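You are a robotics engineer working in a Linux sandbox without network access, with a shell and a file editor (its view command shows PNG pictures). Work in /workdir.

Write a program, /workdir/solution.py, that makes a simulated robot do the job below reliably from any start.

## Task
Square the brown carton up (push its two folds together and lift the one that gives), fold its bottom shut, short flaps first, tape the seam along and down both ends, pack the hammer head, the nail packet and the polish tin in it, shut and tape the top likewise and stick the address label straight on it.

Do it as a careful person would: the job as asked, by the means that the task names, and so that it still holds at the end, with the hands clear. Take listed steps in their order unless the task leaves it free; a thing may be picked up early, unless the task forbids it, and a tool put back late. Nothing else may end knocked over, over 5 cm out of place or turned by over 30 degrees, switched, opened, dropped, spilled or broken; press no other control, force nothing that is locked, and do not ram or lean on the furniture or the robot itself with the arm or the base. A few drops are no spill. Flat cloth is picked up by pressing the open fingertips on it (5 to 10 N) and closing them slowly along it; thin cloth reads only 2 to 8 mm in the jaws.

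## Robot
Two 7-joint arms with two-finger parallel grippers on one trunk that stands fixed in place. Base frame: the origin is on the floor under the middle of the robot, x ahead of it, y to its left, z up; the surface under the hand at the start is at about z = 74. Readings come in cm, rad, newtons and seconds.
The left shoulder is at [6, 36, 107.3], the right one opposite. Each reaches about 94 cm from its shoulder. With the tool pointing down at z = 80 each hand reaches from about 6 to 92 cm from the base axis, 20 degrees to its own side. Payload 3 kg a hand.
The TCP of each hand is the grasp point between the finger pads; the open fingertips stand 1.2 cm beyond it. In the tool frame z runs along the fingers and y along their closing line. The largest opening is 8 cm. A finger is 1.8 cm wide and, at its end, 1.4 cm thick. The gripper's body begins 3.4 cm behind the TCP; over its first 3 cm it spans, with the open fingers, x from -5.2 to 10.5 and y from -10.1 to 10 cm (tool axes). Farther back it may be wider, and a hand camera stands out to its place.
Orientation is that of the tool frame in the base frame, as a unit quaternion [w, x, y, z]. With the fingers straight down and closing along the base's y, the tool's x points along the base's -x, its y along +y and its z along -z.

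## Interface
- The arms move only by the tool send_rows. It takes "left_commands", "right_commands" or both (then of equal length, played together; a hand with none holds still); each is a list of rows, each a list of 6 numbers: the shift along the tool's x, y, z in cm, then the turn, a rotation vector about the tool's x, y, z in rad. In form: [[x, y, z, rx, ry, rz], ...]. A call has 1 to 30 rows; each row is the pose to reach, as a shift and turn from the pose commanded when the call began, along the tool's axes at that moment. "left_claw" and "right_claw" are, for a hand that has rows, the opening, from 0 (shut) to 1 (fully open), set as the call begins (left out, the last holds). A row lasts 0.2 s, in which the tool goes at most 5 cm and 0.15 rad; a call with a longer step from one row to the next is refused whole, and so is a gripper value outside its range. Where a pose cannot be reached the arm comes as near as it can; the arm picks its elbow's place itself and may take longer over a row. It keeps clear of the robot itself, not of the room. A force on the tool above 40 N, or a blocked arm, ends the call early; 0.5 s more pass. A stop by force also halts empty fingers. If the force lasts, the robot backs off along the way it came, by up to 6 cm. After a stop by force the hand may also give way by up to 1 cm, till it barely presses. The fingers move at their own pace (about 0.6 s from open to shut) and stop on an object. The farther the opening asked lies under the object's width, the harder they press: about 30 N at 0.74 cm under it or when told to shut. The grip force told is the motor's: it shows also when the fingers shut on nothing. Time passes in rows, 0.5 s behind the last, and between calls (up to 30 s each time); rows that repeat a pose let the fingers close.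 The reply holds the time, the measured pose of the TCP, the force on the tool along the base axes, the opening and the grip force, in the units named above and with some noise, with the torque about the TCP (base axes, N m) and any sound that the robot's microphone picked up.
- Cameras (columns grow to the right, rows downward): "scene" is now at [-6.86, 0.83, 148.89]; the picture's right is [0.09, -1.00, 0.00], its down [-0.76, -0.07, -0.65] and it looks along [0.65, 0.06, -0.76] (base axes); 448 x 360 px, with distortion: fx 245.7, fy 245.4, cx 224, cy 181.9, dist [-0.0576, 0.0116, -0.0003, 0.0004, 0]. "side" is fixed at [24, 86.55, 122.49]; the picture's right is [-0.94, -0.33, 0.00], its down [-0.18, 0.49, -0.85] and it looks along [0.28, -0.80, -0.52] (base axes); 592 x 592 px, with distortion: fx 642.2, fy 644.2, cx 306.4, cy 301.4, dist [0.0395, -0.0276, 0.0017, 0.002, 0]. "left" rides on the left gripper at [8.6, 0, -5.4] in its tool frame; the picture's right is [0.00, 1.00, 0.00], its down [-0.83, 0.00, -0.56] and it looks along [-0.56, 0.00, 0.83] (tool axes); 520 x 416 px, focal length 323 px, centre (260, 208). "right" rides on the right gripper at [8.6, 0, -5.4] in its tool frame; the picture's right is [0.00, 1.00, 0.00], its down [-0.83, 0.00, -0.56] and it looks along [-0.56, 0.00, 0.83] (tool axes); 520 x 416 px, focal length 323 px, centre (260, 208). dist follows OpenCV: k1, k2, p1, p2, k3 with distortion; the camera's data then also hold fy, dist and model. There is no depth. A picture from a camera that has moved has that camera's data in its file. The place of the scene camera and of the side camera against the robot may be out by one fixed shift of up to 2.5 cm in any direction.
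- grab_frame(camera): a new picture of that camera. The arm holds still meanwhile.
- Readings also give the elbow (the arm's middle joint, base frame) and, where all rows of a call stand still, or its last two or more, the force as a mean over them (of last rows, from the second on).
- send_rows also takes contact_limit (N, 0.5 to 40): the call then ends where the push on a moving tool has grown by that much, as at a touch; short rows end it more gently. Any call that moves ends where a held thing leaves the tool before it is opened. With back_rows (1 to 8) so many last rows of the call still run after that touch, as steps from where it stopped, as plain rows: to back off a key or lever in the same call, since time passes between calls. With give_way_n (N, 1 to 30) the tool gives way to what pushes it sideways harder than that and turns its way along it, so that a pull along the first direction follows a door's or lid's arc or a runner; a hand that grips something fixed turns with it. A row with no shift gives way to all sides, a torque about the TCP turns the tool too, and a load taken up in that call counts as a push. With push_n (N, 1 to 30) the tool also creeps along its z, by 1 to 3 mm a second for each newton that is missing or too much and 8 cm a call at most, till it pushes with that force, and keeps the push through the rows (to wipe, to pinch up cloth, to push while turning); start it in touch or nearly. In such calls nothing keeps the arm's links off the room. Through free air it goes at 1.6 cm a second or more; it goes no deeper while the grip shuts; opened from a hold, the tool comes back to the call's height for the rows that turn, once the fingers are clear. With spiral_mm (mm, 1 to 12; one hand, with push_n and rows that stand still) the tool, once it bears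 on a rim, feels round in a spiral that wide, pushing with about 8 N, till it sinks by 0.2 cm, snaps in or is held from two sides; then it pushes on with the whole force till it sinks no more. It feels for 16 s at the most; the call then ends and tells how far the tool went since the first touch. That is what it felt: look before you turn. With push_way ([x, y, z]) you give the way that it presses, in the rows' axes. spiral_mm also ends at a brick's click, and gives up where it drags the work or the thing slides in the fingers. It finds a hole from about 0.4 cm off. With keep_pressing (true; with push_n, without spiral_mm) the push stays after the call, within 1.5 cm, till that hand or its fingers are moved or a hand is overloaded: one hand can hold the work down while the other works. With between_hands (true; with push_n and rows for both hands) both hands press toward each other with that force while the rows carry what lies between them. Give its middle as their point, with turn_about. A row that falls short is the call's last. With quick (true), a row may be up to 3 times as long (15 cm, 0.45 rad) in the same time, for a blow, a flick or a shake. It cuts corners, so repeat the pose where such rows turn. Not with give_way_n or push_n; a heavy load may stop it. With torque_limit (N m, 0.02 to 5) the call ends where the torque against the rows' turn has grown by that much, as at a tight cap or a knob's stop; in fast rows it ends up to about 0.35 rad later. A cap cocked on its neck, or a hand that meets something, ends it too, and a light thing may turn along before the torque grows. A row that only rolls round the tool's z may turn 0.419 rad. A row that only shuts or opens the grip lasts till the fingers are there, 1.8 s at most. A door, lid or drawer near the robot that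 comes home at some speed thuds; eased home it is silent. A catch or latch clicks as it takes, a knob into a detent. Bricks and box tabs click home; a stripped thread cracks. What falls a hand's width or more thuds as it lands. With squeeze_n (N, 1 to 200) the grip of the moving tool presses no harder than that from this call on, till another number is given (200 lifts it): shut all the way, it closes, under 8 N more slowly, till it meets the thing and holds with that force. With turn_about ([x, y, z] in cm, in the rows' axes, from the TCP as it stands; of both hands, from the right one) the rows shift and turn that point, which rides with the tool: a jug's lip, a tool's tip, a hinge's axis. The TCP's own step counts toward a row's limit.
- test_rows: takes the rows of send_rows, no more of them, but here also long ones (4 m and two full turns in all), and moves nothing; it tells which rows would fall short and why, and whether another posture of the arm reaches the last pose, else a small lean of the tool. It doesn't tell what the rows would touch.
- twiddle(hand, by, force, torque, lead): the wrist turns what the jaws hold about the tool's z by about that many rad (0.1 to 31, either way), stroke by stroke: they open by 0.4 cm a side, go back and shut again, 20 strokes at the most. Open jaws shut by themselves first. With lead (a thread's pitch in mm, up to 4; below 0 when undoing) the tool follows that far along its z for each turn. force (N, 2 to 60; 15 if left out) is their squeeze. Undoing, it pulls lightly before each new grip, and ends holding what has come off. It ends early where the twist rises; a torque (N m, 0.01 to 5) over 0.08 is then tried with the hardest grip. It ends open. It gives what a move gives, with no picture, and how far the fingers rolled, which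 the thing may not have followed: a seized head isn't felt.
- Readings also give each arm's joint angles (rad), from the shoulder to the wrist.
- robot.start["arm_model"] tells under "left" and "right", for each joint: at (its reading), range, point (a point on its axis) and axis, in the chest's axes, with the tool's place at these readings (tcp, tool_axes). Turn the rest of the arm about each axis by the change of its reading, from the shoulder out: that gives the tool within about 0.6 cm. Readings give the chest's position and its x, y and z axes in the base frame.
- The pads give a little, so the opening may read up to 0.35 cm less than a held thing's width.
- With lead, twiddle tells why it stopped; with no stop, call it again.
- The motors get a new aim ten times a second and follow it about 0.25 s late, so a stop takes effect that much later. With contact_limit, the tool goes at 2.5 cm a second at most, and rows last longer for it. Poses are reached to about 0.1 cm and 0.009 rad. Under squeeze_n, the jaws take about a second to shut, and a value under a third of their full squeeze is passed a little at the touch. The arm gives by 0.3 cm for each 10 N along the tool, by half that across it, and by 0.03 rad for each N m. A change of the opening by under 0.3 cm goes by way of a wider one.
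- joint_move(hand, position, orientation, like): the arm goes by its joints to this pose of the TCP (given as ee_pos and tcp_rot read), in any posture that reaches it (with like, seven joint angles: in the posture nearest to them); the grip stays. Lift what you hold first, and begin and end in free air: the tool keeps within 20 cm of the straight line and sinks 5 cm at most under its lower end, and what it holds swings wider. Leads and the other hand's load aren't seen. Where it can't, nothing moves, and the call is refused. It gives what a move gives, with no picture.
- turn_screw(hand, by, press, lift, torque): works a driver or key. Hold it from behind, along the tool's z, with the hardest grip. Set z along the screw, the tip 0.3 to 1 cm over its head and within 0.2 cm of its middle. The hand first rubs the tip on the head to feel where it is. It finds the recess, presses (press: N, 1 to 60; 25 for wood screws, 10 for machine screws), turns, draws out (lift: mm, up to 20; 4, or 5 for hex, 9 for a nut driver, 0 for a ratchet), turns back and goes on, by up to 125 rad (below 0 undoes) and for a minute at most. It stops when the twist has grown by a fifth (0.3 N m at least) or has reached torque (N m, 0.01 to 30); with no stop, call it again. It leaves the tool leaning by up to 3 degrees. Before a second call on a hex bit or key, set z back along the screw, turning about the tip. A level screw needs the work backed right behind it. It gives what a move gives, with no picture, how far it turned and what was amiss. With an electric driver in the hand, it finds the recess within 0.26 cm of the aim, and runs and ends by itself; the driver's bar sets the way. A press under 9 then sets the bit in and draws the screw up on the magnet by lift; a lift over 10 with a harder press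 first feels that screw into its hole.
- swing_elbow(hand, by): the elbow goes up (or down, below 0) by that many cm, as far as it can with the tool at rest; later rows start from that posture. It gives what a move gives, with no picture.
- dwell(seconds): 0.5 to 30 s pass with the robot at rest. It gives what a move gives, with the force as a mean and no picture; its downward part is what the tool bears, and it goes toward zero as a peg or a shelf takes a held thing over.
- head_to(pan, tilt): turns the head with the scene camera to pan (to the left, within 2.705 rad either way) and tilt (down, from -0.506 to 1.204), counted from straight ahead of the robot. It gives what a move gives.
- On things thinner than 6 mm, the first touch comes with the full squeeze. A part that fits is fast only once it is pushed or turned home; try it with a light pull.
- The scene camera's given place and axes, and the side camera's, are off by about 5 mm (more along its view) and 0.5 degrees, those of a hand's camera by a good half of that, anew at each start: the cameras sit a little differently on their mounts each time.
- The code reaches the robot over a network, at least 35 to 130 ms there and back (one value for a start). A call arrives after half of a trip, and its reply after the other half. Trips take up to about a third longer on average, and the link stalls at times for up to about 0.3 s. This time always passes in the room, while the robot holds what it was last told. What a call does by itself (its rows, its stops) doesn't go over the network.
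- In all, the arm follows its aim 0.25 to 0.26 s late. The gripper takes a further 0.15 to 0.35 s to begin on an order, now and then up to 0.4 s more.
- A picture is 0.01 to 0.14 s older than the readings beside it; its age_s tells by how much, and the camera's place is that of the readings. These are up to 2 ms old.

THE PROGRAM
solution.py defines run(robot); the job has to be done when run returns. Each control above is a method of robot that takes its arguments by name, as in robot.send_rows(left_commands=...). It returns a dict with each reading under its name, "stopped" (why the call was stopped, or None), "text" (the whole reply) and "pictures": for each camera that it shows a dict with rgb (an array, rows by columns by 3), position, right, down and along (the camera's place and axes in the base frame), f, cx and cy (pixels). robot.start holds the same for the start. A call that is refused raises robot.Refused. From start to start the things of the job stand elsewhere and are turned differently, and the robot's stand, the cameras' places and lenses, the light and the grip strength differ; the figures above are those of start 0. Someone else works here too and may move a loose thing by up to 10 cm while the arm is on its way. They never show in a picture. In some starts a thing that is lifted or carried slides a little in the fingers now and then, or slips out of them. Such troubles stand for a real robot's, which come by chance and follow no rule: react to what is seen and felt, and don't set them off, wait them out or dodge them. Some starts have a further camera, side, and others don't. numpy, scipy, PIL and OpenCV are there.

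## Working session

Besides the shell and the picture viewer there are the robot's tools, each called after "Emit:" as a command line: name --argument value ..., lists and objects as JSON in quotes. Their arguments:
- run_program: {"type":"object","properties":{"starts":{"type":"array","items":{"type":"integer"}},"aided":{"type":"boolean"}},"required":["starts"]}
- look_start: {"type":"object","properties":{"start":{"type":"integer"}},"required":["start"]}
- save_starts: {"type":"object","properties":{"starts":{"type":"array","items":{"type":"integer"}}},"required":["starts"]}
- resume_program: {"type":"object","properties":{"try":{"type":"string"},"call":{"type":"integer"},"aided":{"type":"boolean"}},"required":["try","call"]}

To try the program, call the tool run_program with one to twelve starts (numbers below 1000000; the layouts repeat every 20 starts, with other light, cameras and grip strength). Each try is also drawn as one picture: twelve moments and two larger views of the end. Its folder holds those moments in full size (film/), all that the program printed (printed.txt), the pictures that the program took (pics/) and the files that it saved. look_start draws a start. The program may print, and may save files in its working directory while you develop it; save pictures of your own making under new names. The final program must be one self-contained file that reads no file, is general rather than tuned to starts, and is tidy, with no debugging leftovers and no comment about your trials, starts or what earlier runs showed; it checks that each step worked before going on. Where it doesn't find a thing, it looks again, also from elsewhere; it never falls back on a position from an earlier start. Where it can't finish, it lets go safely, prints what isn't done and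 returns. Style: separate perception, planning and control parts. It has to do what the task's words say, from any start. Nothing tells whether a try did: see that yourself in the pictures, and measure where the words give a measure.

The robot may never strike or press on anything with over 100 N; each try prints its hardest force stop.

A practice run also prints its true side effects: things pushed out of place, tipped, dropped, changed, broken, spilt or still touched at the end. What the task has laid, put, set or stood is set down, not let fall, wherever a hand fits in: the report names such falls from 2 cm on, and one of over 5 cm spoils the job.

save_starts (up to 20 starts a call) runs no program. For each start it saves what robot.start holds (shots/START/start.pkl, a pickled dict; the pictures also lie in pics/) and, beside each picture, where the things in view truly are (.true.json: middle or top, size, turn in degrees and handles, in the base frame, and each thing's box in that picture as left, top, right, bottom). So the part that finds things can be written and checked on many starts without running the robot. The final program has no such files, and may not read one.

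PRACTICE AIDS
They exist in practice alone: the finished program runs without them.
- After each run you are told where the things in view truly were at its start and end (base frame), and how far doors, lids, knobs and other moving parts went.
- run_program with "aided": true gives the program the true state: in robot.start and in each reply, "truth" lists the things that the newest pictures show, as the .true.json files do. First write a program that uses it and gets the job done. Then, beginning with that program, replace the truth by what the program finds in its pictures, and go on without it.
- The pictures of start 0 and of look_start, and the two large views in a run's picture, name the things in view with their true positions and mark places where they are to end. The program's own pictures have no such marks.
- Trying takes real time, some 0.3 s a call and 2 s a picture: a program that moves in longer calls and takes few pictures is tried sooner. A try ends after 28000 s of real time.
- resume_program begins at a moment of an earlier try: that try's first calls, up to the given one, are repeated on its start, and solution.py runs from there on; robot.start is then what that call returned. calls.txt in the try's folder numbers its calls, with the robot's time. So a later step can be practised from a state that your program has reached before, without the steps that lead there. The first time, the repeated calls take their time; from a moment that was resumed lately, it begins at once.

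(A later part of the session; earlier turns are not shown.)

```bash
cd /workdir && ls && wc -l src/*.py
```

```text
bak
build.py
dev
pics
runs
shots
solution.py
src
start0
tmp
   158 src/a_geometry.py
   182 src/b_models.py
   355 src/c_perception.py
   455 src/d_planning.py
    97 src/dev.py
   160 src/e_control.py
   692 src/f_job.py
  2099 total
```

```bash
cd /workdir && cat src/a_geometry.py src/b_models.py
```

```text
"""Square up, tape, fill, shut and label a carton with two arms.

Lengths are in cm, forces in N, and angles in degrees unless a name says otherwise. A pose is a pair
(position of the TCP, matrix whose columns are the tool's axes). The parts of this file are geometry,
models, perception, planning, control and the job itself.
"""
import contextlib
import itertools
from dataclasses import dataclass, replace

import cv2
import numpy as np
from scipy import optimize
from scipy.spatial import ConvexHull
from scipy.spatial.transform import Rotation

# ======================================================================================================
# Geometry
# ======================================================================================================

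EX, EY, EZ = np.eye(3)
SIDE = {'left': 1, 'right': -1}
TIP_REACH = 1.2         # the fingertips stand this far beyond the TCP
TIP_HALF = 0.9          # half a finger's width
FINGER = 1.4            # a finger's thickness
FULL_OPENING = 8.0


def vec(*values):
    return np.array(values, float)


def unit(v):
    return np.asarray(v, float) / np.linalg.norm(v, axis=-1, keepdims=True)


def sin(degrees):
    return np.sin(np.radians(degrees))


def cos(degrees):
    return np.cos(np.radians(degrees))


def bearing(v):
    return np.degrees(np.arctan2(v[1], v[0]))


def wrap(degrees, period=360.0):
    """The equivalent angle nearest to zero."""
    return (degrees + period / 2) % period - period / 2


def rot(axis, degrees):
    return Rotation.from_rotvec(np.radians(degrees) * np.asarray(axis, float)).as_matrix()


def rotation_between(first, second):
    """Rotation vector (rad), in the first orientation's axes, that leads to the second."""
    return Rotation.from_matrix(first.T @ second).as_rotvec()


def tool_axes(z, x):
    z = unit(z)
    x = unit(x - z * (x @ z))
    return np.column_stack([x, np.cross(z, x), z])


def upright(yaw=0.0):
    """Fingers straight down; at yaw 0 they close along y and the camera is on the robot's side."""
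    return rot(EZ, yaw) @ tool_axes(-EZ, -EX)


def lean(toward, degrees, camera_ahead):
    """Fingers tilted from the vertical toward a level direction, closing across that direction."""
    x = toward * cos(degrees) + EZ * sin(degrees)
    return tool_axes(toward * sin(degrees) - EZ * cos(degrees), x if camera_ahead else -x)


def tilt_and_yaw(axes):
    """The tilt (rotation vector, degrees) and the yaw for which axes = rot(tilt, 1) @ upright(yaw)."""
    across = np.cross(-EZ, axes[:, 2])
    size = np.linalg.norm(across)
    tilt = across / (size + 1e-12) * np.degrees(np.arctan2(size, -axes[2, 2]))
    return tilt, bearing(-rot(tilt, -1.0) @ axes[:, 0])


def tip_at(point, axes, edge=0.0, reach=TIP_REACH):
    """Pose that puts the fingertips' middle, or their edge at tool x = edge, at a point."""
    return np.asarray(point, float) - axes @ vec(edge, 0, reach), axes


def shifted(pose, by):
    return pose[0] + np.asarray(by, float), pose[1]


def between(first, second, share):
    turn = Rotation.from_rotvec(share * rotation_between(first[1], second[1])).as_matrix()
    return first[0] + (second[0] - first[0]) * share, first[1] @ turn


def steps_needed(first, second, step, swing):
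    """The number of steps from one pose to another, if none is longer than a step (cm) or a swing (rad)."""
    distance, turn = np.linalg.norm(second[0] - first[0]), np.linalg.norm(rotation_between(first[1], second[1]))
    return int(np.ceil(max(distance / step, turn / swing) - 1e-6))


def filled_in(way, step, swing):
    return way[:1] + [between(*pair, share) for pair in zip(way, way[1:])
                      for share in np.linspace(0, 1, 1 + steps_needed(*pair, step, swing))[1:]]


def together(*moments):
    """Each hand's list of poses, from moments that give a pose by hand."""
    return {hand: [moment[hand] for moment in moments] for hand in moments[0]}


@dataclass(frozen=True, eq=False)
class Frame:
    """A place and a turn about the vertical."""
    origin: np.ndarray
    yaw: float = 0.0

    @property
    def axes(self):
        c, s = cos(self.yaw), sin(self.yaw)
        return np.array([[c, -s, 0], [s, c, 0], [0, 0, 1]])

    def to_base(self, points):
        return self.origin + np.asarray(points, float) @ self.axes.T

    def to_local(self, points):
        return (np.asarray(points, float) - self.origin) @ self.axes

    def pose(self, local):
        return self.to_base(local[0]), self.axes @ local[1]

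    def local_pose(self, pose):
        return self.to_local(pose[0]), self.axes.T @ pose[1]

    def place(self, parts):
        return [self.to_base(part) for part in parts]

    def moved(self, by=(0, 0, 0), turn=0.0):
        return Frame(self.to_base(by), self.yaw + turn)

    def toward(self, other, share):
        return Frame(self.origin + (other.origin - self.origin) * share, self.yaw + (other.yaw - self.yaw) * share)

    def nearest_turn(self, other, period):
        """This frame, turned by whole periods to come nearest to another."""
        return Frame(self.origin, other.yaw + wrap(self.yaw - other.yaw, period))

    def gap(self, other):
        return np.linalg.norm((other.origin - self.origin)[:2])


BASE = Frame(np.zeros(3))


# ======================================================================================================
# Models: a part is the corners of a convex solid, in a frame that stands on the table under its thing
# ======================================================================================================

TABLE_HEIGHT = 74.0
SHOULDER = {hand: vec(6, 36 * side, 107.3) for hand, side in SIDE.items()}
CAMERA_AT, CAMERA_TILT = vec(8.6, 0, -5.4), 34.2


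def box(xs, ys, zs):
    return np.array(list(itertools.product(xs, ys, zs)), float)


def prism(outline, zs):
    return np.array([(x, y, z) for x, y in outline for z in zs], float)


def cylinder(x, y, radius, zs):
    return prism([(x + radius * cos(a), y + radius * sin(a)) for a in range(0, 360, 15)], zs)


PEDESTALS = [cylinder(*shoulder[:2], 14, (TABLE_HEIGHT, shoulder[2] + 15)) for shoulder in SHOULDER.values()]


def hand_boxes(opening):
    """Fingers, body, motor, camera and wrist, in the tool frame."""
    inner = opening / 2
    fingers = [box((-TIP_HALF, TIP_HALF), (side * inner, side * (inner + thickness)), zs)
               for side in (1, -1) for thickness, zs in ((FINGER, (-1, TIP_REACH)), (2.9, (-3.4, -1)))]
    return fingers + [box((-2.7, 2.7), (-10.2, 10.2), (-10, -3.4)), box((-5.2, -2.7), (-1.7, 1.7), (-7.8, -4.2)),
                      box((7.5, 11.2), (-2.2, 2.2), (-8, -4.7)), box((-4.2, 4.2), (-4.2, 4.2), (-20, -10.5))]


def hand_parts(pose, opening):
    return [pose[0] + part @ pose[1].T for part in hand_boxes(opening)]


class Arm:
    """Foretells the joints of an arm, which follow the tool with the least turning, for many cases at once."""

    EASY = vec(0.0, -0.3, 0.0, 2.3, 0.0, 1.05, -0.7)
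    LEVER = 30.0            # cm that a radian of the tool's turn counts for
    STRETCHED = 0.8         # rad of the elbow, below which the arm is too straight to be guided well
    WRIST_RADIUS = 6.0

    def __init__(self, model, chest):
        self.rest, self.range = vec(*model['at']), np.array(model['range'])
        self.range[3, 0] = self.STRETCHED
        self.points, self.axes = np.array(model['point']) + chest, unit(model['axis'])
        self.tool = vec(*model['tcp']) + chest, np.array(model['tool_axes']).T

    def rehearse(self, frames, way):
        """For a way given in each of some frames: the least room (rad) that the joints keep, and the wrist's places."""
        origins, turns = np.array([frame.origin for frame in frames]), np.array([frame.axes for frame in frames])
        heading = bearing((origins + turns @ way[0][0] - self.points[0]).T)
        yaw = tilt_and_yaw(way[0][1])[1] + np.array([frame.yaw for frame in frames])
        joints = np.tile(self.EASY, (len(frames), 1))
        joints[:, [0, 6]] = np.radians([heading, heading - yaw]).T * self.axes[0, 2]
        joints[:, 6] = self.EASY[6] + wrap(joints[:, 6] - self.EASY[6], 2 * np.pi)
        room, wrists = np.full(len(frames), np.inf), []
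        for position, axes in filled_in(way, 4.0, 0.15):
            joints, wrist, arrived = self._follow(joints, origins + turns @ position, turns @ axes, 8 if wrists else 30)
            free = np.minimum(joints - self.range[:, 0], self.range[:, 1] - joints).min(axis=1)
            room = np.minimum(room, np.where(arrived, free, -1.0))
            wrists.append(wrist)
        return room, np.array(wrists)

    def _follow(self, joints, positions, axes, steps):
        """The joints and the wrist after some steps toward poses, and whether the tool is there."""
        joints, wrist, away = joints.copy(), np.zeros((len(joints), 3)), np.ones(len(joints), bool)
        while steps and away.any():
            position, turn, jacobian, wrist[away] = self._chain(joints[away])
            twist = Rotation.from_matrix(axes[away] @ turn.transpose(0, 2, 1)).as_rotvec()
            error = np.hstack([positions[away] - position, self.LEVER * twist])
            pull = np.linalg.solve(jacobian @ jacobian.transpose(0, 2, 1) + 2 * np.eye(6), error[:, :, None])
            change = (jacobian.transpose(0, 2, 1) @ pull)[:, :, 0]
            joints[away] += change * 0.2 / np.maximum(np.abs(change).max(axis=1, keepdims=True), 0.2)
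            away[away] = np.linalg.norm(error, axis=1) > 0.25
            steps -= 1
        return joints, wrist, ~away

    def _chain(self, joints):
        """The TCP, the tool's axes, the Jacobian and the wrist."""
        turn, shift, points, axes = np.tile(np.eye(3), (len(joints), 1, 1)), 0, [], []
        for point, axis, angles in zip(self.points, self.axes, (joints - self.rest).T):
            points.append(turn @ point + shift)
            axes.append(turn @ axis)
            turn = turn @ Rotation.from_rotvec(angles[:, None] * axis).as_matrix()
            shift = points[-1] - turn @ point
        position, axes = turn @ self.tool[0] + shift, np.stack(axes, axis=2)
        levers = np.cross(axes, position[:, :, None] - np.stack(points, axis=2), axis=1)
        return position, turn @ self.tool[1], np.concatenate([levers, self.LEVER * axes], axis=1), points[5]


@dataclass(frozen=True, eq=False)
class Thing:
    name: str
    colour: str
    parts: tuple            # the parts that show this colour
    period: int             # the turn after which it looks the same
    others: tuple = ()

    @property
    def bulk(self):
        return self.parts + self.others

    @property
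    def size(self):
        return np.vstack(self.parts).max(axis=0) - np.vstack(self.parts).min(axis=0) * (1, 1, 0)


HAMMER = Thing('hammer head', 'grey', (prism([(-4.75, -1.5), (1.4, -1.5), (4.75, -0.35), (4.75, 0.35), (1.4, 1.5), (-4.75, 1.5)], (0, 3)),), 360)
PACKET = Thing('nail packet', 'blue', (box((-4, 4), (-2.25, 2.25), (0, 2.8)),), 180)
TIN = Thing('polish tin', 'red', (cylinder(0, 0, 2.7, (0, 3.2)),), 1)
GUN = Thing('tape gun', 'red', (box((-15.3, -2.5), (-2.75, -0.65), (1.8, 4.3)), cylinder(3.7, 0.95, 3.65, (5.2, 5.55))), 360,
            (cylinder(3.7, 0.95, 5.35, (0.5, 5.5)), box((-3.5, 8.5), (-3.5, 2.5), (0, 0.5)), box((8.5, 15.4), (-6.3, -1.0), (0, 5.8))))
FEEDER = Thing('label feeder', 'grey', (box((-5.3, 5.7), (-5.9, 5.9), (0, 7.4)),), 90, (box((-8.4, -5), (-4, 4), (6.8, 7.5)),))
LABEL = Thing('address label', 'white', (box((-4.55, 4.55), (-2.9, 2.9), (0, 0.01)),), 180)
LEAFLET = Thing('leaflet', 'white', (np.array([(x, y, z) for x, z in ((0, 0.5), (16, 28.5), (20, 0)) for y in (-20.6, 20.6)]),), 360)
ITEMS = (HAMMER, PACKET, TIN)

FEEDER_TOP, LABEL_ON_FEEDER = 7.5, -3.75
GUN_HANDLE = 2.2
# The hand leans back until its camera lies on the handle, since the gun would sag that far in a weak grip.
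GUN_GRIP = vec(-4.0, -1.7, 3.05), rot(EY, -18.5) @ upright()
ROLLER, ROLLER_RADIUS = vec(14.15, -5.05, 2.9), 1.2

# The carton. Flat or lying, its frame has x along the folds, the bottom toward -x and the short upper panel toward +y.
# Standing, x runs along the seam. A flap's angle is 0 in line with its wall and 90 when shut.
LENGTH, WIDTH, FLAP, CARD = 20.0, 14.0, 7.0, 0.35
END, FLANK = LENGTH / 2 + CARD, WIDTH / 2 + CARD
TUBE_HALF, FLAT_HALF = 11.6, (LENGTH + WIDTH) / 2
FLAT = Thing('brown carton', 'card', (box((-TUBE_HALF, TUBE_HALF), (-3, FLAT_HALF), (0, 0.35)),
                                      box((-TUBE_HALF, TUBE_HALF), (-FLAT_HALF, 3), (0.9, 1.25)),
                                      box((-11.2, 11.2), (-FLAT_HALF, FLAT_HALF), (0.2, 0.9))), 180)


OPEN, SPREAD, AJAR, SHUT = (0, 0, 0), (-95, -95, 0), (50, 50, 88), (90, 90, 90)
LYING_STATES = ((4,), (30,), (60,), (84,))


@dataclass(frozen=True)
class Stance:
    """Heights on the standing carton."""
    middle: float
    short_hinge: float
    long_hinge: float
    top: float


BOTTOM_UP, UPRIGHT = (Stance(middle, middle + 4.22, middle + 4.62, middle + 4.75) for middle in (TUBE_HALF, 4.75))


def flap_axes(outward, angle):
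    """Direction from a flap's hinge to its edge, and the normal of its outer face."""
    return EZ * cos(angle) - outward * sin(angle), outward * cos(angle) + EZ * sin(angle)


@dataclass(frozen=True, eq=False)
class Carton:
    """The opened carton: lying (no stance; bends = angle of its walls) or standing (bends = left, right, short flaps)."""
    frame: Frame
    bends: tuple
    stance: Stance = None

    @property
    def bulk(self):
        """Lying, the carton counts as one solid; standing, as its walls and the flaps on top of them."""
        if self.stance is None:
            run, rise = WIDTH * cos(self.bends[0]) / 2, WIDTH * sin(self.bends[0]) + 0.7
            return self.frame.place([np.vstack([box((-11.4, 11.4), (shift - 10.25, shift + 10.25), (z,)) for shift, z in ((run, 0), (-run, rise))])])
        boards = []
        for outward, apart, span, hinge, bend in (
                *[(side * EY, WIDTH, LENGTH, self.stance.long_hinge, bend) for side, bend in zip((1, -1), self.bends)],
                *[(side * EX, LENGTH, WIDTH - CARD, self.stance.short_hinge, self.bends[2]) for side in (1, -1)]):
            for angle, reach, extra in ((0, -hinge, CARD), (bend, FLAP, 0)):
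                along, normal = flap_axes(outward, angle)
                corners = box((0, reach), (0, CARD), (-span / 2 - extra, span / 2 + extra)) @ np.array([along, normal, np.cross(EZ, outward)])
                boards.append(corners + outward * apart / 2 + EZ * hinge)
        return self.frame.place(boards)
```

```bash
cd /workdir && cat src/c_perception.py
```

```text
# ======================================================================================================
# Perception
# ======================================================================================================

@dataclass(frozen=True)
class View:
    """A hand camera's picture with the camera's place; the columns of axes are its right, down and along."""
    hand: str
    rgb: np.ndarray
    position: np.ndarray
    axes: np.ndarray
    focal: float
    centre: np.ndarray
    tint: np.ndarray = None     # log of red/green, green/blue and brightness, each against the table's
    valid: np.ndarray = None    # pixels that the fingers do not hide

    @staticmethod
    def of(hand, picture):
        axes = np.column_stack([picture[name] for name in ('right', 'down', 'along')])
        return View(hand, picture['rgb'], vec(*picture['position']), Rotation.from_matrix(axes).as_matrix(),
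                    picture['f'], vec(picture['cx'], picture['cy']) - 0.5)

    def remounted(self, mount):
        """The view with its camera shifted (cm) and turned (degrees) in its own axes."""
        return replace(self, position=self.position + self.axes @ mount[:3], axes=self.axes @ rot(mount[3:], 1.0))

    def project(self, points):
        local = (points - self.position) @ self.axes
        return self.centre + self.focal * local[..., :2] / np.maximum(local[..., 2:], 1.0)

    def rays(self, pixels):
        return unit(np.column_stack([(pixels - self.centre) / self.focal, np.ones(len(pixels))]) @ self.axes.T)

    def sample(self, image, points):
        """Values of an image where points (rows by columns by 3) are seen; zero outside the picture."""
        pixels = self.project(points).astype(np.float32)
        return cv2.remap(image.astype(np.float32), pixels[..., 0], pixels[..., 1], cv2.INTER_LINEAR)


def finger_free(shape):
    """Mask of the pixels that the open fingers leave free."""
    rows, columns = np.indices(shape[:2]) / vec(*shape[:2])[:, None, None]
    return ((rows < 0.66) | (np.abs(columns - 0.5) < 0.19)).astype(np.float32)


def calibrate_mounts(views, table):
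    """Shift and turn of each hand's camera on its mount, such that features seen twice line up."""
    sift = cv2.SIFT_create(nfeatures=1500, contrastThreshold=0.012)
    features = [sift.detectAndCompute(cv2.cvtColor(view.rgb, cv2.COLOR_RGB2GRAY), finger_free(view.rgb.shape).astype(np.uint8))
                for view in views]
    pairs = []
    for (i, (points_i, marks_i)), (j, (points_j, marks_j)) in itertools.combinations(enumerate(features), 2):
        if min(len(points_i), len(points_j)) < 2:
            continue
        matches = [m for m, second in cv2.BFMatcher().knnMatch(marks_i, marks_j, k=2) if m.distance < 0.8 * second.distance]
        if matches:
            pairs.append((i, j, np.array([points_i[m.queryIdx].pt for m in matches]) - 0.25,
                          np.array([points_j[m.trainIdx].pt for m in matches]) - 0.25))

    def misses(mounts):
        """For each match, by how much its two rays miss each other and at what height."""
        moved = [view.remounted(mounts[:6] if view.hand == 'left' else mounts[6:]) for view in views]
        gaps, heights = [], []
        for i, j, pixels_i, pixels_j in pairs:
            first, second, offset = moved[i].rays(pixels_i), moved[j].rays(pixels_j), moved[j].position - moved[i].position
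            normal = np.cross(first, second)
            size = np.linalg.norm(normal, axis=1) + 1e-9
            gaps.append(normal @ offset / size)
            heights.append(moved[i].position[2] + first[:, 2] * np.sum(np.cross(offset, second) * normal, axis=1) / size ** 2)
        return np.concatenate(gaps), np.concatenate(heights) - table

    mounts = np.zeros(12)
    if pairs:
        gaps, heights = misses(mounts)
        good = (np.abs(gaps) < 1.5) & (heights > -2.5) & (heights < 30)
        for scale in (0.3, 0.1, 0.05):
            mounts = optimize.least_squares(lambda m: np.r_[misses(m)[0][good], 0.15 * m], mounts, loss='cauchy', f_scale=scale).x
    return {'left': mounts[:6], 'right': mounts[6:]}


def log_colours(rgb):
    red, green, blue = np.log(cv2.GaussianBlur(rgb.astype(np.float32), (0, 0), 1.0) + 6).transpose(2, 0, 1)
    return np.dstack([red - green, green - blue, (red + green + blue) / 3])


def table_colour(views, table):
    """Log colour of the bare table: of the brown that one camera's views show there, the part that is less yellow than card."""
    ahead = np.dstack([*np.meshgrid(np.arange(45.0, 65), np.arange(-50.0, 60)), np.full((110, 20), table)])
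    colours = np.vstack([view.sample(log_colours(view.rgb), ahead)[view.sample(finger_free(view.rgb.shape), ahead) > 0.99]
                         for view in views])
    brown = colours[np.abs(colours[:, 0] - np.median(colours[:, 0])) < 0.07]
    return np.median(brown[np.abs(brown[:, 1] - np.percentile(brown[:, 1], 20)) < 0.04], axis=0)


class Cameras:
    """Knows how the hand cameras sit on their mounts and how the table looks to each."""

    def __init__(self, views, table):
        self.mounts = calibrate_mounts(views, table)
        self.table_colour = {hand: table_colour([view for view in views if view.hand == hand], table) for hand in SIDE}

    def develop(self, view):
        return replace(view.remounted(self.mounts[view.hand]), valid=finger_free(view.rgb.shape),
                       tint=log_colours(view.rgb) - self.table_colour[view.hand])


def ramp(values, against, certain):
    """Evidence that goes from -1 at one value to 1 at the other."""
    return np.clip(2 * (values - against) / (certain - against) - 1, -1, 1)


def evidence(view, colour):
    """How much each pixel speaks for a colour, from -1 to 1."""
    redness, yellowness, lightness = view.tint.transpose(2, 0, 1)
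    warmth = redness + yellowness
    grey = ramp(warmth, -0.06, -0.25)
    if colour == 'blue':
        values = np.minimum(grey, cv2.dilate(ramp(warmth, -0.56, -0.72), np.ones((61, 61))))
    elif colour == 'white':
        values = cv2.morphologyEx(np.minimum(grey, ramp(lightness, 0.0, 0.5)), cv2.MORPH_CLOSE, np.ones((9, 9)))
    else:
        values = {'grey': grey, 'wood': np.minimum(-grey, ramp(lightness, -1.2, -0.8)),
                  'red': ramp(redness - yellowness, 0.15, 0.45), 'card': ramp(yellowness, 0.015, 0.08)}[colour]
    return cv2.GaussianBlur(values.astype(np.float32), (0, 0), 1.2)


def fill_parts(shape, outlines):
    """Mask of the convex hulls of some sets of pixels."""
    mask = np.zeros(shape, np.uint8)
    for pixels in outlines:
        cv2.fillConvexPoly(mask, cv2.convexHull(np.rint(16 * np.clip(pixels, -2000, 2500)).astype(np.int32)), 1, shift=4)
    return mask


def silhouette(view, parts):
    return fill_parts(view.rgb.shape[:2], [view.project(part) for part in parts])


CELL = 0.5
PLAN = np.dstack(np.meshgrid(np.arange(10, 115, CELL), np.arange(-70, 85, CELL)))


def within(frame, reach):
    """The plan's cells near a frame."""
    return np.linalg.norm(PLAN - frame.origin[:2], axis=2) < reach


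def on_table(table):
    """The plan's cells well inside the table's outline."""
    return cv2.erode(fill_parts(PLAN.shape[:2], [(table[:, 0] - PLAN[0, 0]) / CELL]), np.ones((9, 9))) > 0


def climb(score, guess, steps):
    """The parameters, from a guess on, at which a score is highest."""
    simplex = guess + np.vstack([np.zeros(len(guess)), np.diag(steps)])
    return optimize.minimize(lambda p: -score(p), guess, method='Nelder-Mead',
                             options={'initial_simplex': simplex, 'xatol': 0.02, 'fatol': np.inf, 'maxfev': 50 * len(guess)}).x


class Search:
    """Looks for a shape of one colour in some views, disregarding what other, known parts cover."""

    def __init__(self, views, colour, known=()):
        self.views = views
        self.weights = [view.valid * (1 - cv2.dilate(silhouette(view, known), np.ones((5, 5)))) for view in views]
        self.maps = [evidence(view, colour) * weight for view, weight in zip(views, self.weights)]

    def at(self, points):
        """The evidence at points (rows by columns by 3); zero where no view shows them."""
        total = sum(view.sample(values, points) for view, values in zip(self.views, self.maps))
        return total / (0.3 + sum(view.sample(weight, points) for view, weight in zip(self.views, self.weights)))

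    def plan(self, height):
        return self.at(np.dstack([PLAN, np.full(PLAN.shape[:2], height)])).astype(np.float32)

    def spots(self, parts, height, yaws, allowed):
        """For each yaw, the (x, y, yaw) among the allowed cells at which the parts' footprint stands out most at a height, and by how much."""
        plan = self.plan(height)
        reach = int(np.linalg.norm(np.vstack(parts)[:, :2], axis=1).max() / CELL) + 5
        for yaw in yaws:
            inside = fill_parts((2 * reach + 1,) * 2, [(part @ rot(EZ, yaw).T)[:, :2] / CELL + reach for part in parts]).astype(np.float32)
            around = cv2.dilate(inside, np.ones((9, 9))) - inside
            response = np.where(allowed, cv2.filter2D(plan, -1, inside / inside.sum() - around / around.sum()), -9)
            yield vec(*PLAN[np.unravel_index(response.argmax(), response.shape)], yaw), response.max()

    def score(self, parts):
        return sum(np.vdot(silhouette(view, parts), values) for view, values in zip(self.views, self.maps))

    def fit(self, model, guess, steps):
        """The parameters, from a guess on, at which a model's silhouette covers the most evidence."""
        for share in (1.0, 0.4, 0.15):
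            guess = climb(lambda p: self.score(model(p)), guess, share * vec(*steps))
        return guess

    def contrast(self, parts):
        """Mean evidence inside the silhouette less that around it: near 2 for a perfect match."""
        sums = np.zeros((2, 2))
        for view, values, weight in zip(self.views, self.maps, self.weights):
            inside = silhouette(view, parts)
            for k, mask in enumerate((inside, cv2.dilate(inside, np.ones((21, 21))) - inside)):
                sums[k] += np.vdot(mask, values), np.vdot(mask, weight)
        inside, around = sums[:, 0] / (sums[:, 1] + 100)
        return inside - around


BOX_EDGES = np.array([(k, k | bit) for k in range(8) for bit in (1, 2, 4) if not k & bit])


def edge_pieces(boxes):
    """The first and the second ends of short pieces of some boxes' edges."""
    ends, shares = np.array(boxes)[:, BOX_EDGES].reshape(-1, 1, 2, 3), np.linspace(0.04, 0.96, 11)[:, None]
    points = ends[:, :, 0] + shares * (ends[:, :, 1] - ends[:, :, 0])
    return np.stack([points[:, :-1], points[:, 1:]]).reshape(2, -1, 3)


def hidden(points, eye, boxes):
    """Which points some boxes hide from an eye."""
    covered = np.zeros(len(points), bool)
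    for corners in boxes:
        inverse = np.linalg.inv(corners[[4, 2, 1]] - corners[0])
        crossings = (vec(0.01, 0.99)[:, None, None] - (eye - corners[0]) @ inverse) / ((points - eye) @ inverse + 1e-9)
        covered |= crossings.min(axis=0).max(axis=1) < np.minimum(crossings.max(axis=0).min(axis=1), 1)
    return covered


class Edges:
    """Tells how well the edges of some boxes, near a first place, lie on steps of brightness in views blurred by some pixels."""

    def __init__(self, views, boxes, known, blur):
        middles = edge_pieces(boxes).mean(axis=0)
        self.views = views
        self.slopes = [17 * np.hypot(blur, 1) * np.dstack(np.gradient(cv2.GaussianBlur(view.tint @ (0, -1, 1), (0, 0), blur))) for view in views]
        self.seen = [(view.sample(view.valid, middles[None])[0] > 0.99) & ~hidden(middles, view.position, [*boxes, *known]) for view in views]

    def score(self, boxes):
        """The share of the visible edges' length that shows."""
        pieces, shown, total = edge_pieces(boxes), 0, 1
        for view, slopes, seen in zip(self.views, self.slopes, self.seen):
            if seen.any():
                runs, slope = np.subtract(*view.project(pieces[:, seen])), view.sample(slopes, pieces[:, seen].mean(axis=0)[None])[0]
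                lengths = np.linalg.norm(runs, axis=1) + 1e-6
                shown += lengths @ np.tanh(np.abs((slope * runs) @ (1, -1)) / lengths)
                total += lengths.sum()
        return shown / total


GOOD_CONTRAST, GOOD_CARTON = 0.95, 0.65


def level_frame(parameters, level):
    return Frame(vec(*parameters[:2], level), wrap(parameters[2]))


def find_thing(thing, views, level, known, allowed):
    """The frame of a thing that stands on a level among the allowed cells, or None."""
    def model(parameters):
        return level_frame(parameters, level).place(thing.parts)

    def promise(parameters, response):
        return search.score(model(parameters)) * max(search.contrast(model(parameters)), 0.01) * max(response, 0.01)

    search = Search(views, thing.colour, known)
    height, yaws = (0, range(-30, 31, 10)) if thing is LEAFLET else (thing.size[2], range(0, thing.period, 8))
    guess, _ = max(search.spots(thing.parts, level + height, yaws, allowed), key=lambda spot: promise(*spot))
    found = search.fit(model, guess, (1, 1, 5))
    frame = level_frame(found, level)
    return frame if search.contrast(model(found)) > GOOD_CONTRAST and np.any(allowed & within(frame, CELL)) else None


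def find_table(views, level):
    """Outline (x, y) of the part of the table that the views show."""
    wood = cv2.morphologyEx((Search(views, 'wood').plan(level) > 0.4).astype(np.uint8), cv2.MORPH_OPEN, np.ones((7, 7)))
    _, patches, stats, _ = cv2.connectedComponentsWithStats(wood)
    largest = (patches == 1 + stats[1:, cv2.CC_STAT_AREA].argmax()).astype(np.uint8)
    without_overhangs = cv2.morphologyEx(largest, cv2.MORPH_OPEN, np.ones((41, 1)))
    return cv2.convexHull(PLAN[without_overhangs > 0].astype(np.float32))


def find_feeder(views, level, known, allowed):
    """The feeder's frame, with x along its label and away from the label's free end, or None."""
    body = find_thing(FEEDER, views, level, known, allowed)
    label = body and find_thing(LABEL, views, level + FEEDER_TOP, (), within(body, 6))
    if not label:
        return None
    yaw = label.yaw if label.to_local(body.origin)[0] > 0 else wrap(label.yaw + 180)
    return Frame(label.origin, yaw).moved((-LABEL_ON_FEEDER, 0, -FEEDER_TOP))


def find_flat(views, level, known, allowed, last=None):
    """The flat carton's frame, or None. Its last frame, or else the slots between its upper flaps, tell its ends apart."""
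    frame = find_thing(FLAT, views, level, known, allowed)
    if frame is None:
        return None

    def slot_darkness(candidate):
        strips = candidate.to_base(box(np.r_[-10.5:-5.4:0.5, 5.5:10.6:0.5], np.arange(1.5, 4.6, 0.15), (1.0,)).reshape(22, -1, 3))
        seen = [view.sample(view.tint[..., 2], strips).mean(axis=0) for view in views if view.sample(view.valid, strips).min() > 0.99]
        return np.mean([np.median(profile) - profile.min() for profile in seen]) if seen else 0.0

    frame = frame.nearest_turn(last, 180) if last else max((frame, Frame(frame.origin, wrap(frame.yaw + 180))), key=slot_darkness)
    search = Search(views, FLAT.colour, known)
    return level_frame(search.fit(lambda p: level_frame(p, level).place(FLAT.parts), vec(*frame.origin[:2], frame.yaw), (0.4, 0.4, 2)), level)


def fit_carton(views, guess, known):
    """The opened carton near a guess, and how well it fits. Its colour tells roughly where it is, and its edges exactly."""
    search, loose = Search(views, 'card', known), () if guess.bends == SHUT else guess.bends

    def carton(parameters):
        return replace(guess, frame=level_frame(parameters, guess.frame.origin[2]), bends=tuple(parameters[3:]) or guess.bends)

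    def sharpened(parameters):
        def merit(p):
            return edges.score(carton(p).bulk) - 0.0015 * np.abs(p[3:] - loose).sum()

        for blur in (5, 2.5, 1):
            edges = Edges(views, carton(parameters).bulk, known, blur)
            parameters = climb(merit, parameters, blur * np.r_[0.15, 0.15, 0.7, [3] * len(loose)])
        return merit(parameters), carton(parameters)

    place = vec(*guess.frame.origin[:2], guess.frame.yaw)
    rough = np.r_[search.fit(lambda p: carton(p).bulk, place, (3, 3, 8)), loose]
    starts = np.r_[place, loose], rough, search.fit(lambda p: carton(p).bulk, rough, (0.7, 0.7, 3) + (15,) * len(loose))
    merit, found = max(map(sharpened, starts), key=lambda fit: fit[0])
    return merit + 0.15 * search.contrast(found.bulk), found


def find_carton(views, guesses, known):
    """The opened carton in whichever of some states fits best, or None; in doubt, the first state."""
    fits = [fit_carton(views, guess, known) for guess in guesses]
    merit, found = max(fits, key=lambda fit: fit[0] + 0.03 * (fit is fits[0]))
    return found if merit > GOOD_CARTON else None


def coloured_area(views, colour, frame, half_length, half_width):
    """The area (square cm) that shows a colour in a level rectangle around a frame."""
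    xs, ys = (np.arange(-half, half + 0.1, CELL) for half in (half_length, half_width))
    return CELL ** 2 * np.sum(Search(views, colour).at(frame.to_base(box(xs, ys, (0,)).reshape(len(xs), -1, 3))) > 0.3)


def taped_share(view, middle, across):
    """The share of some points on a strip's middle line at which it is warmer in colour than the card on both sides."""
    def warmth(*offsets):
        return view.sample(view.tint @ (1, 1, 0), middle[:, None] + np.outer(offsets, across)).mean(axis=1)

    return np.mean(warmth(-1.2, -0.6, 0.6, 1.2) - warmth(-5, -4, 4, 5) > 0.12)


def measure_tape(view, carton, end):
    """In a view of the far (1) or the near (-1) end: the shares of that half of the seam and of its leg that tape covers."""
    frame, top = carton.frame, carton.stance.top
    strips = box(end * np.arange(0, 9.6, 0.5), (0,), (top,)), box((end * END,), (0,), top - np.arange(0.5, 4.1, 0.25))
    return [taped_share(view, frame.to_base(strip), frame.axes[:, 1]) for strip in strips]
```

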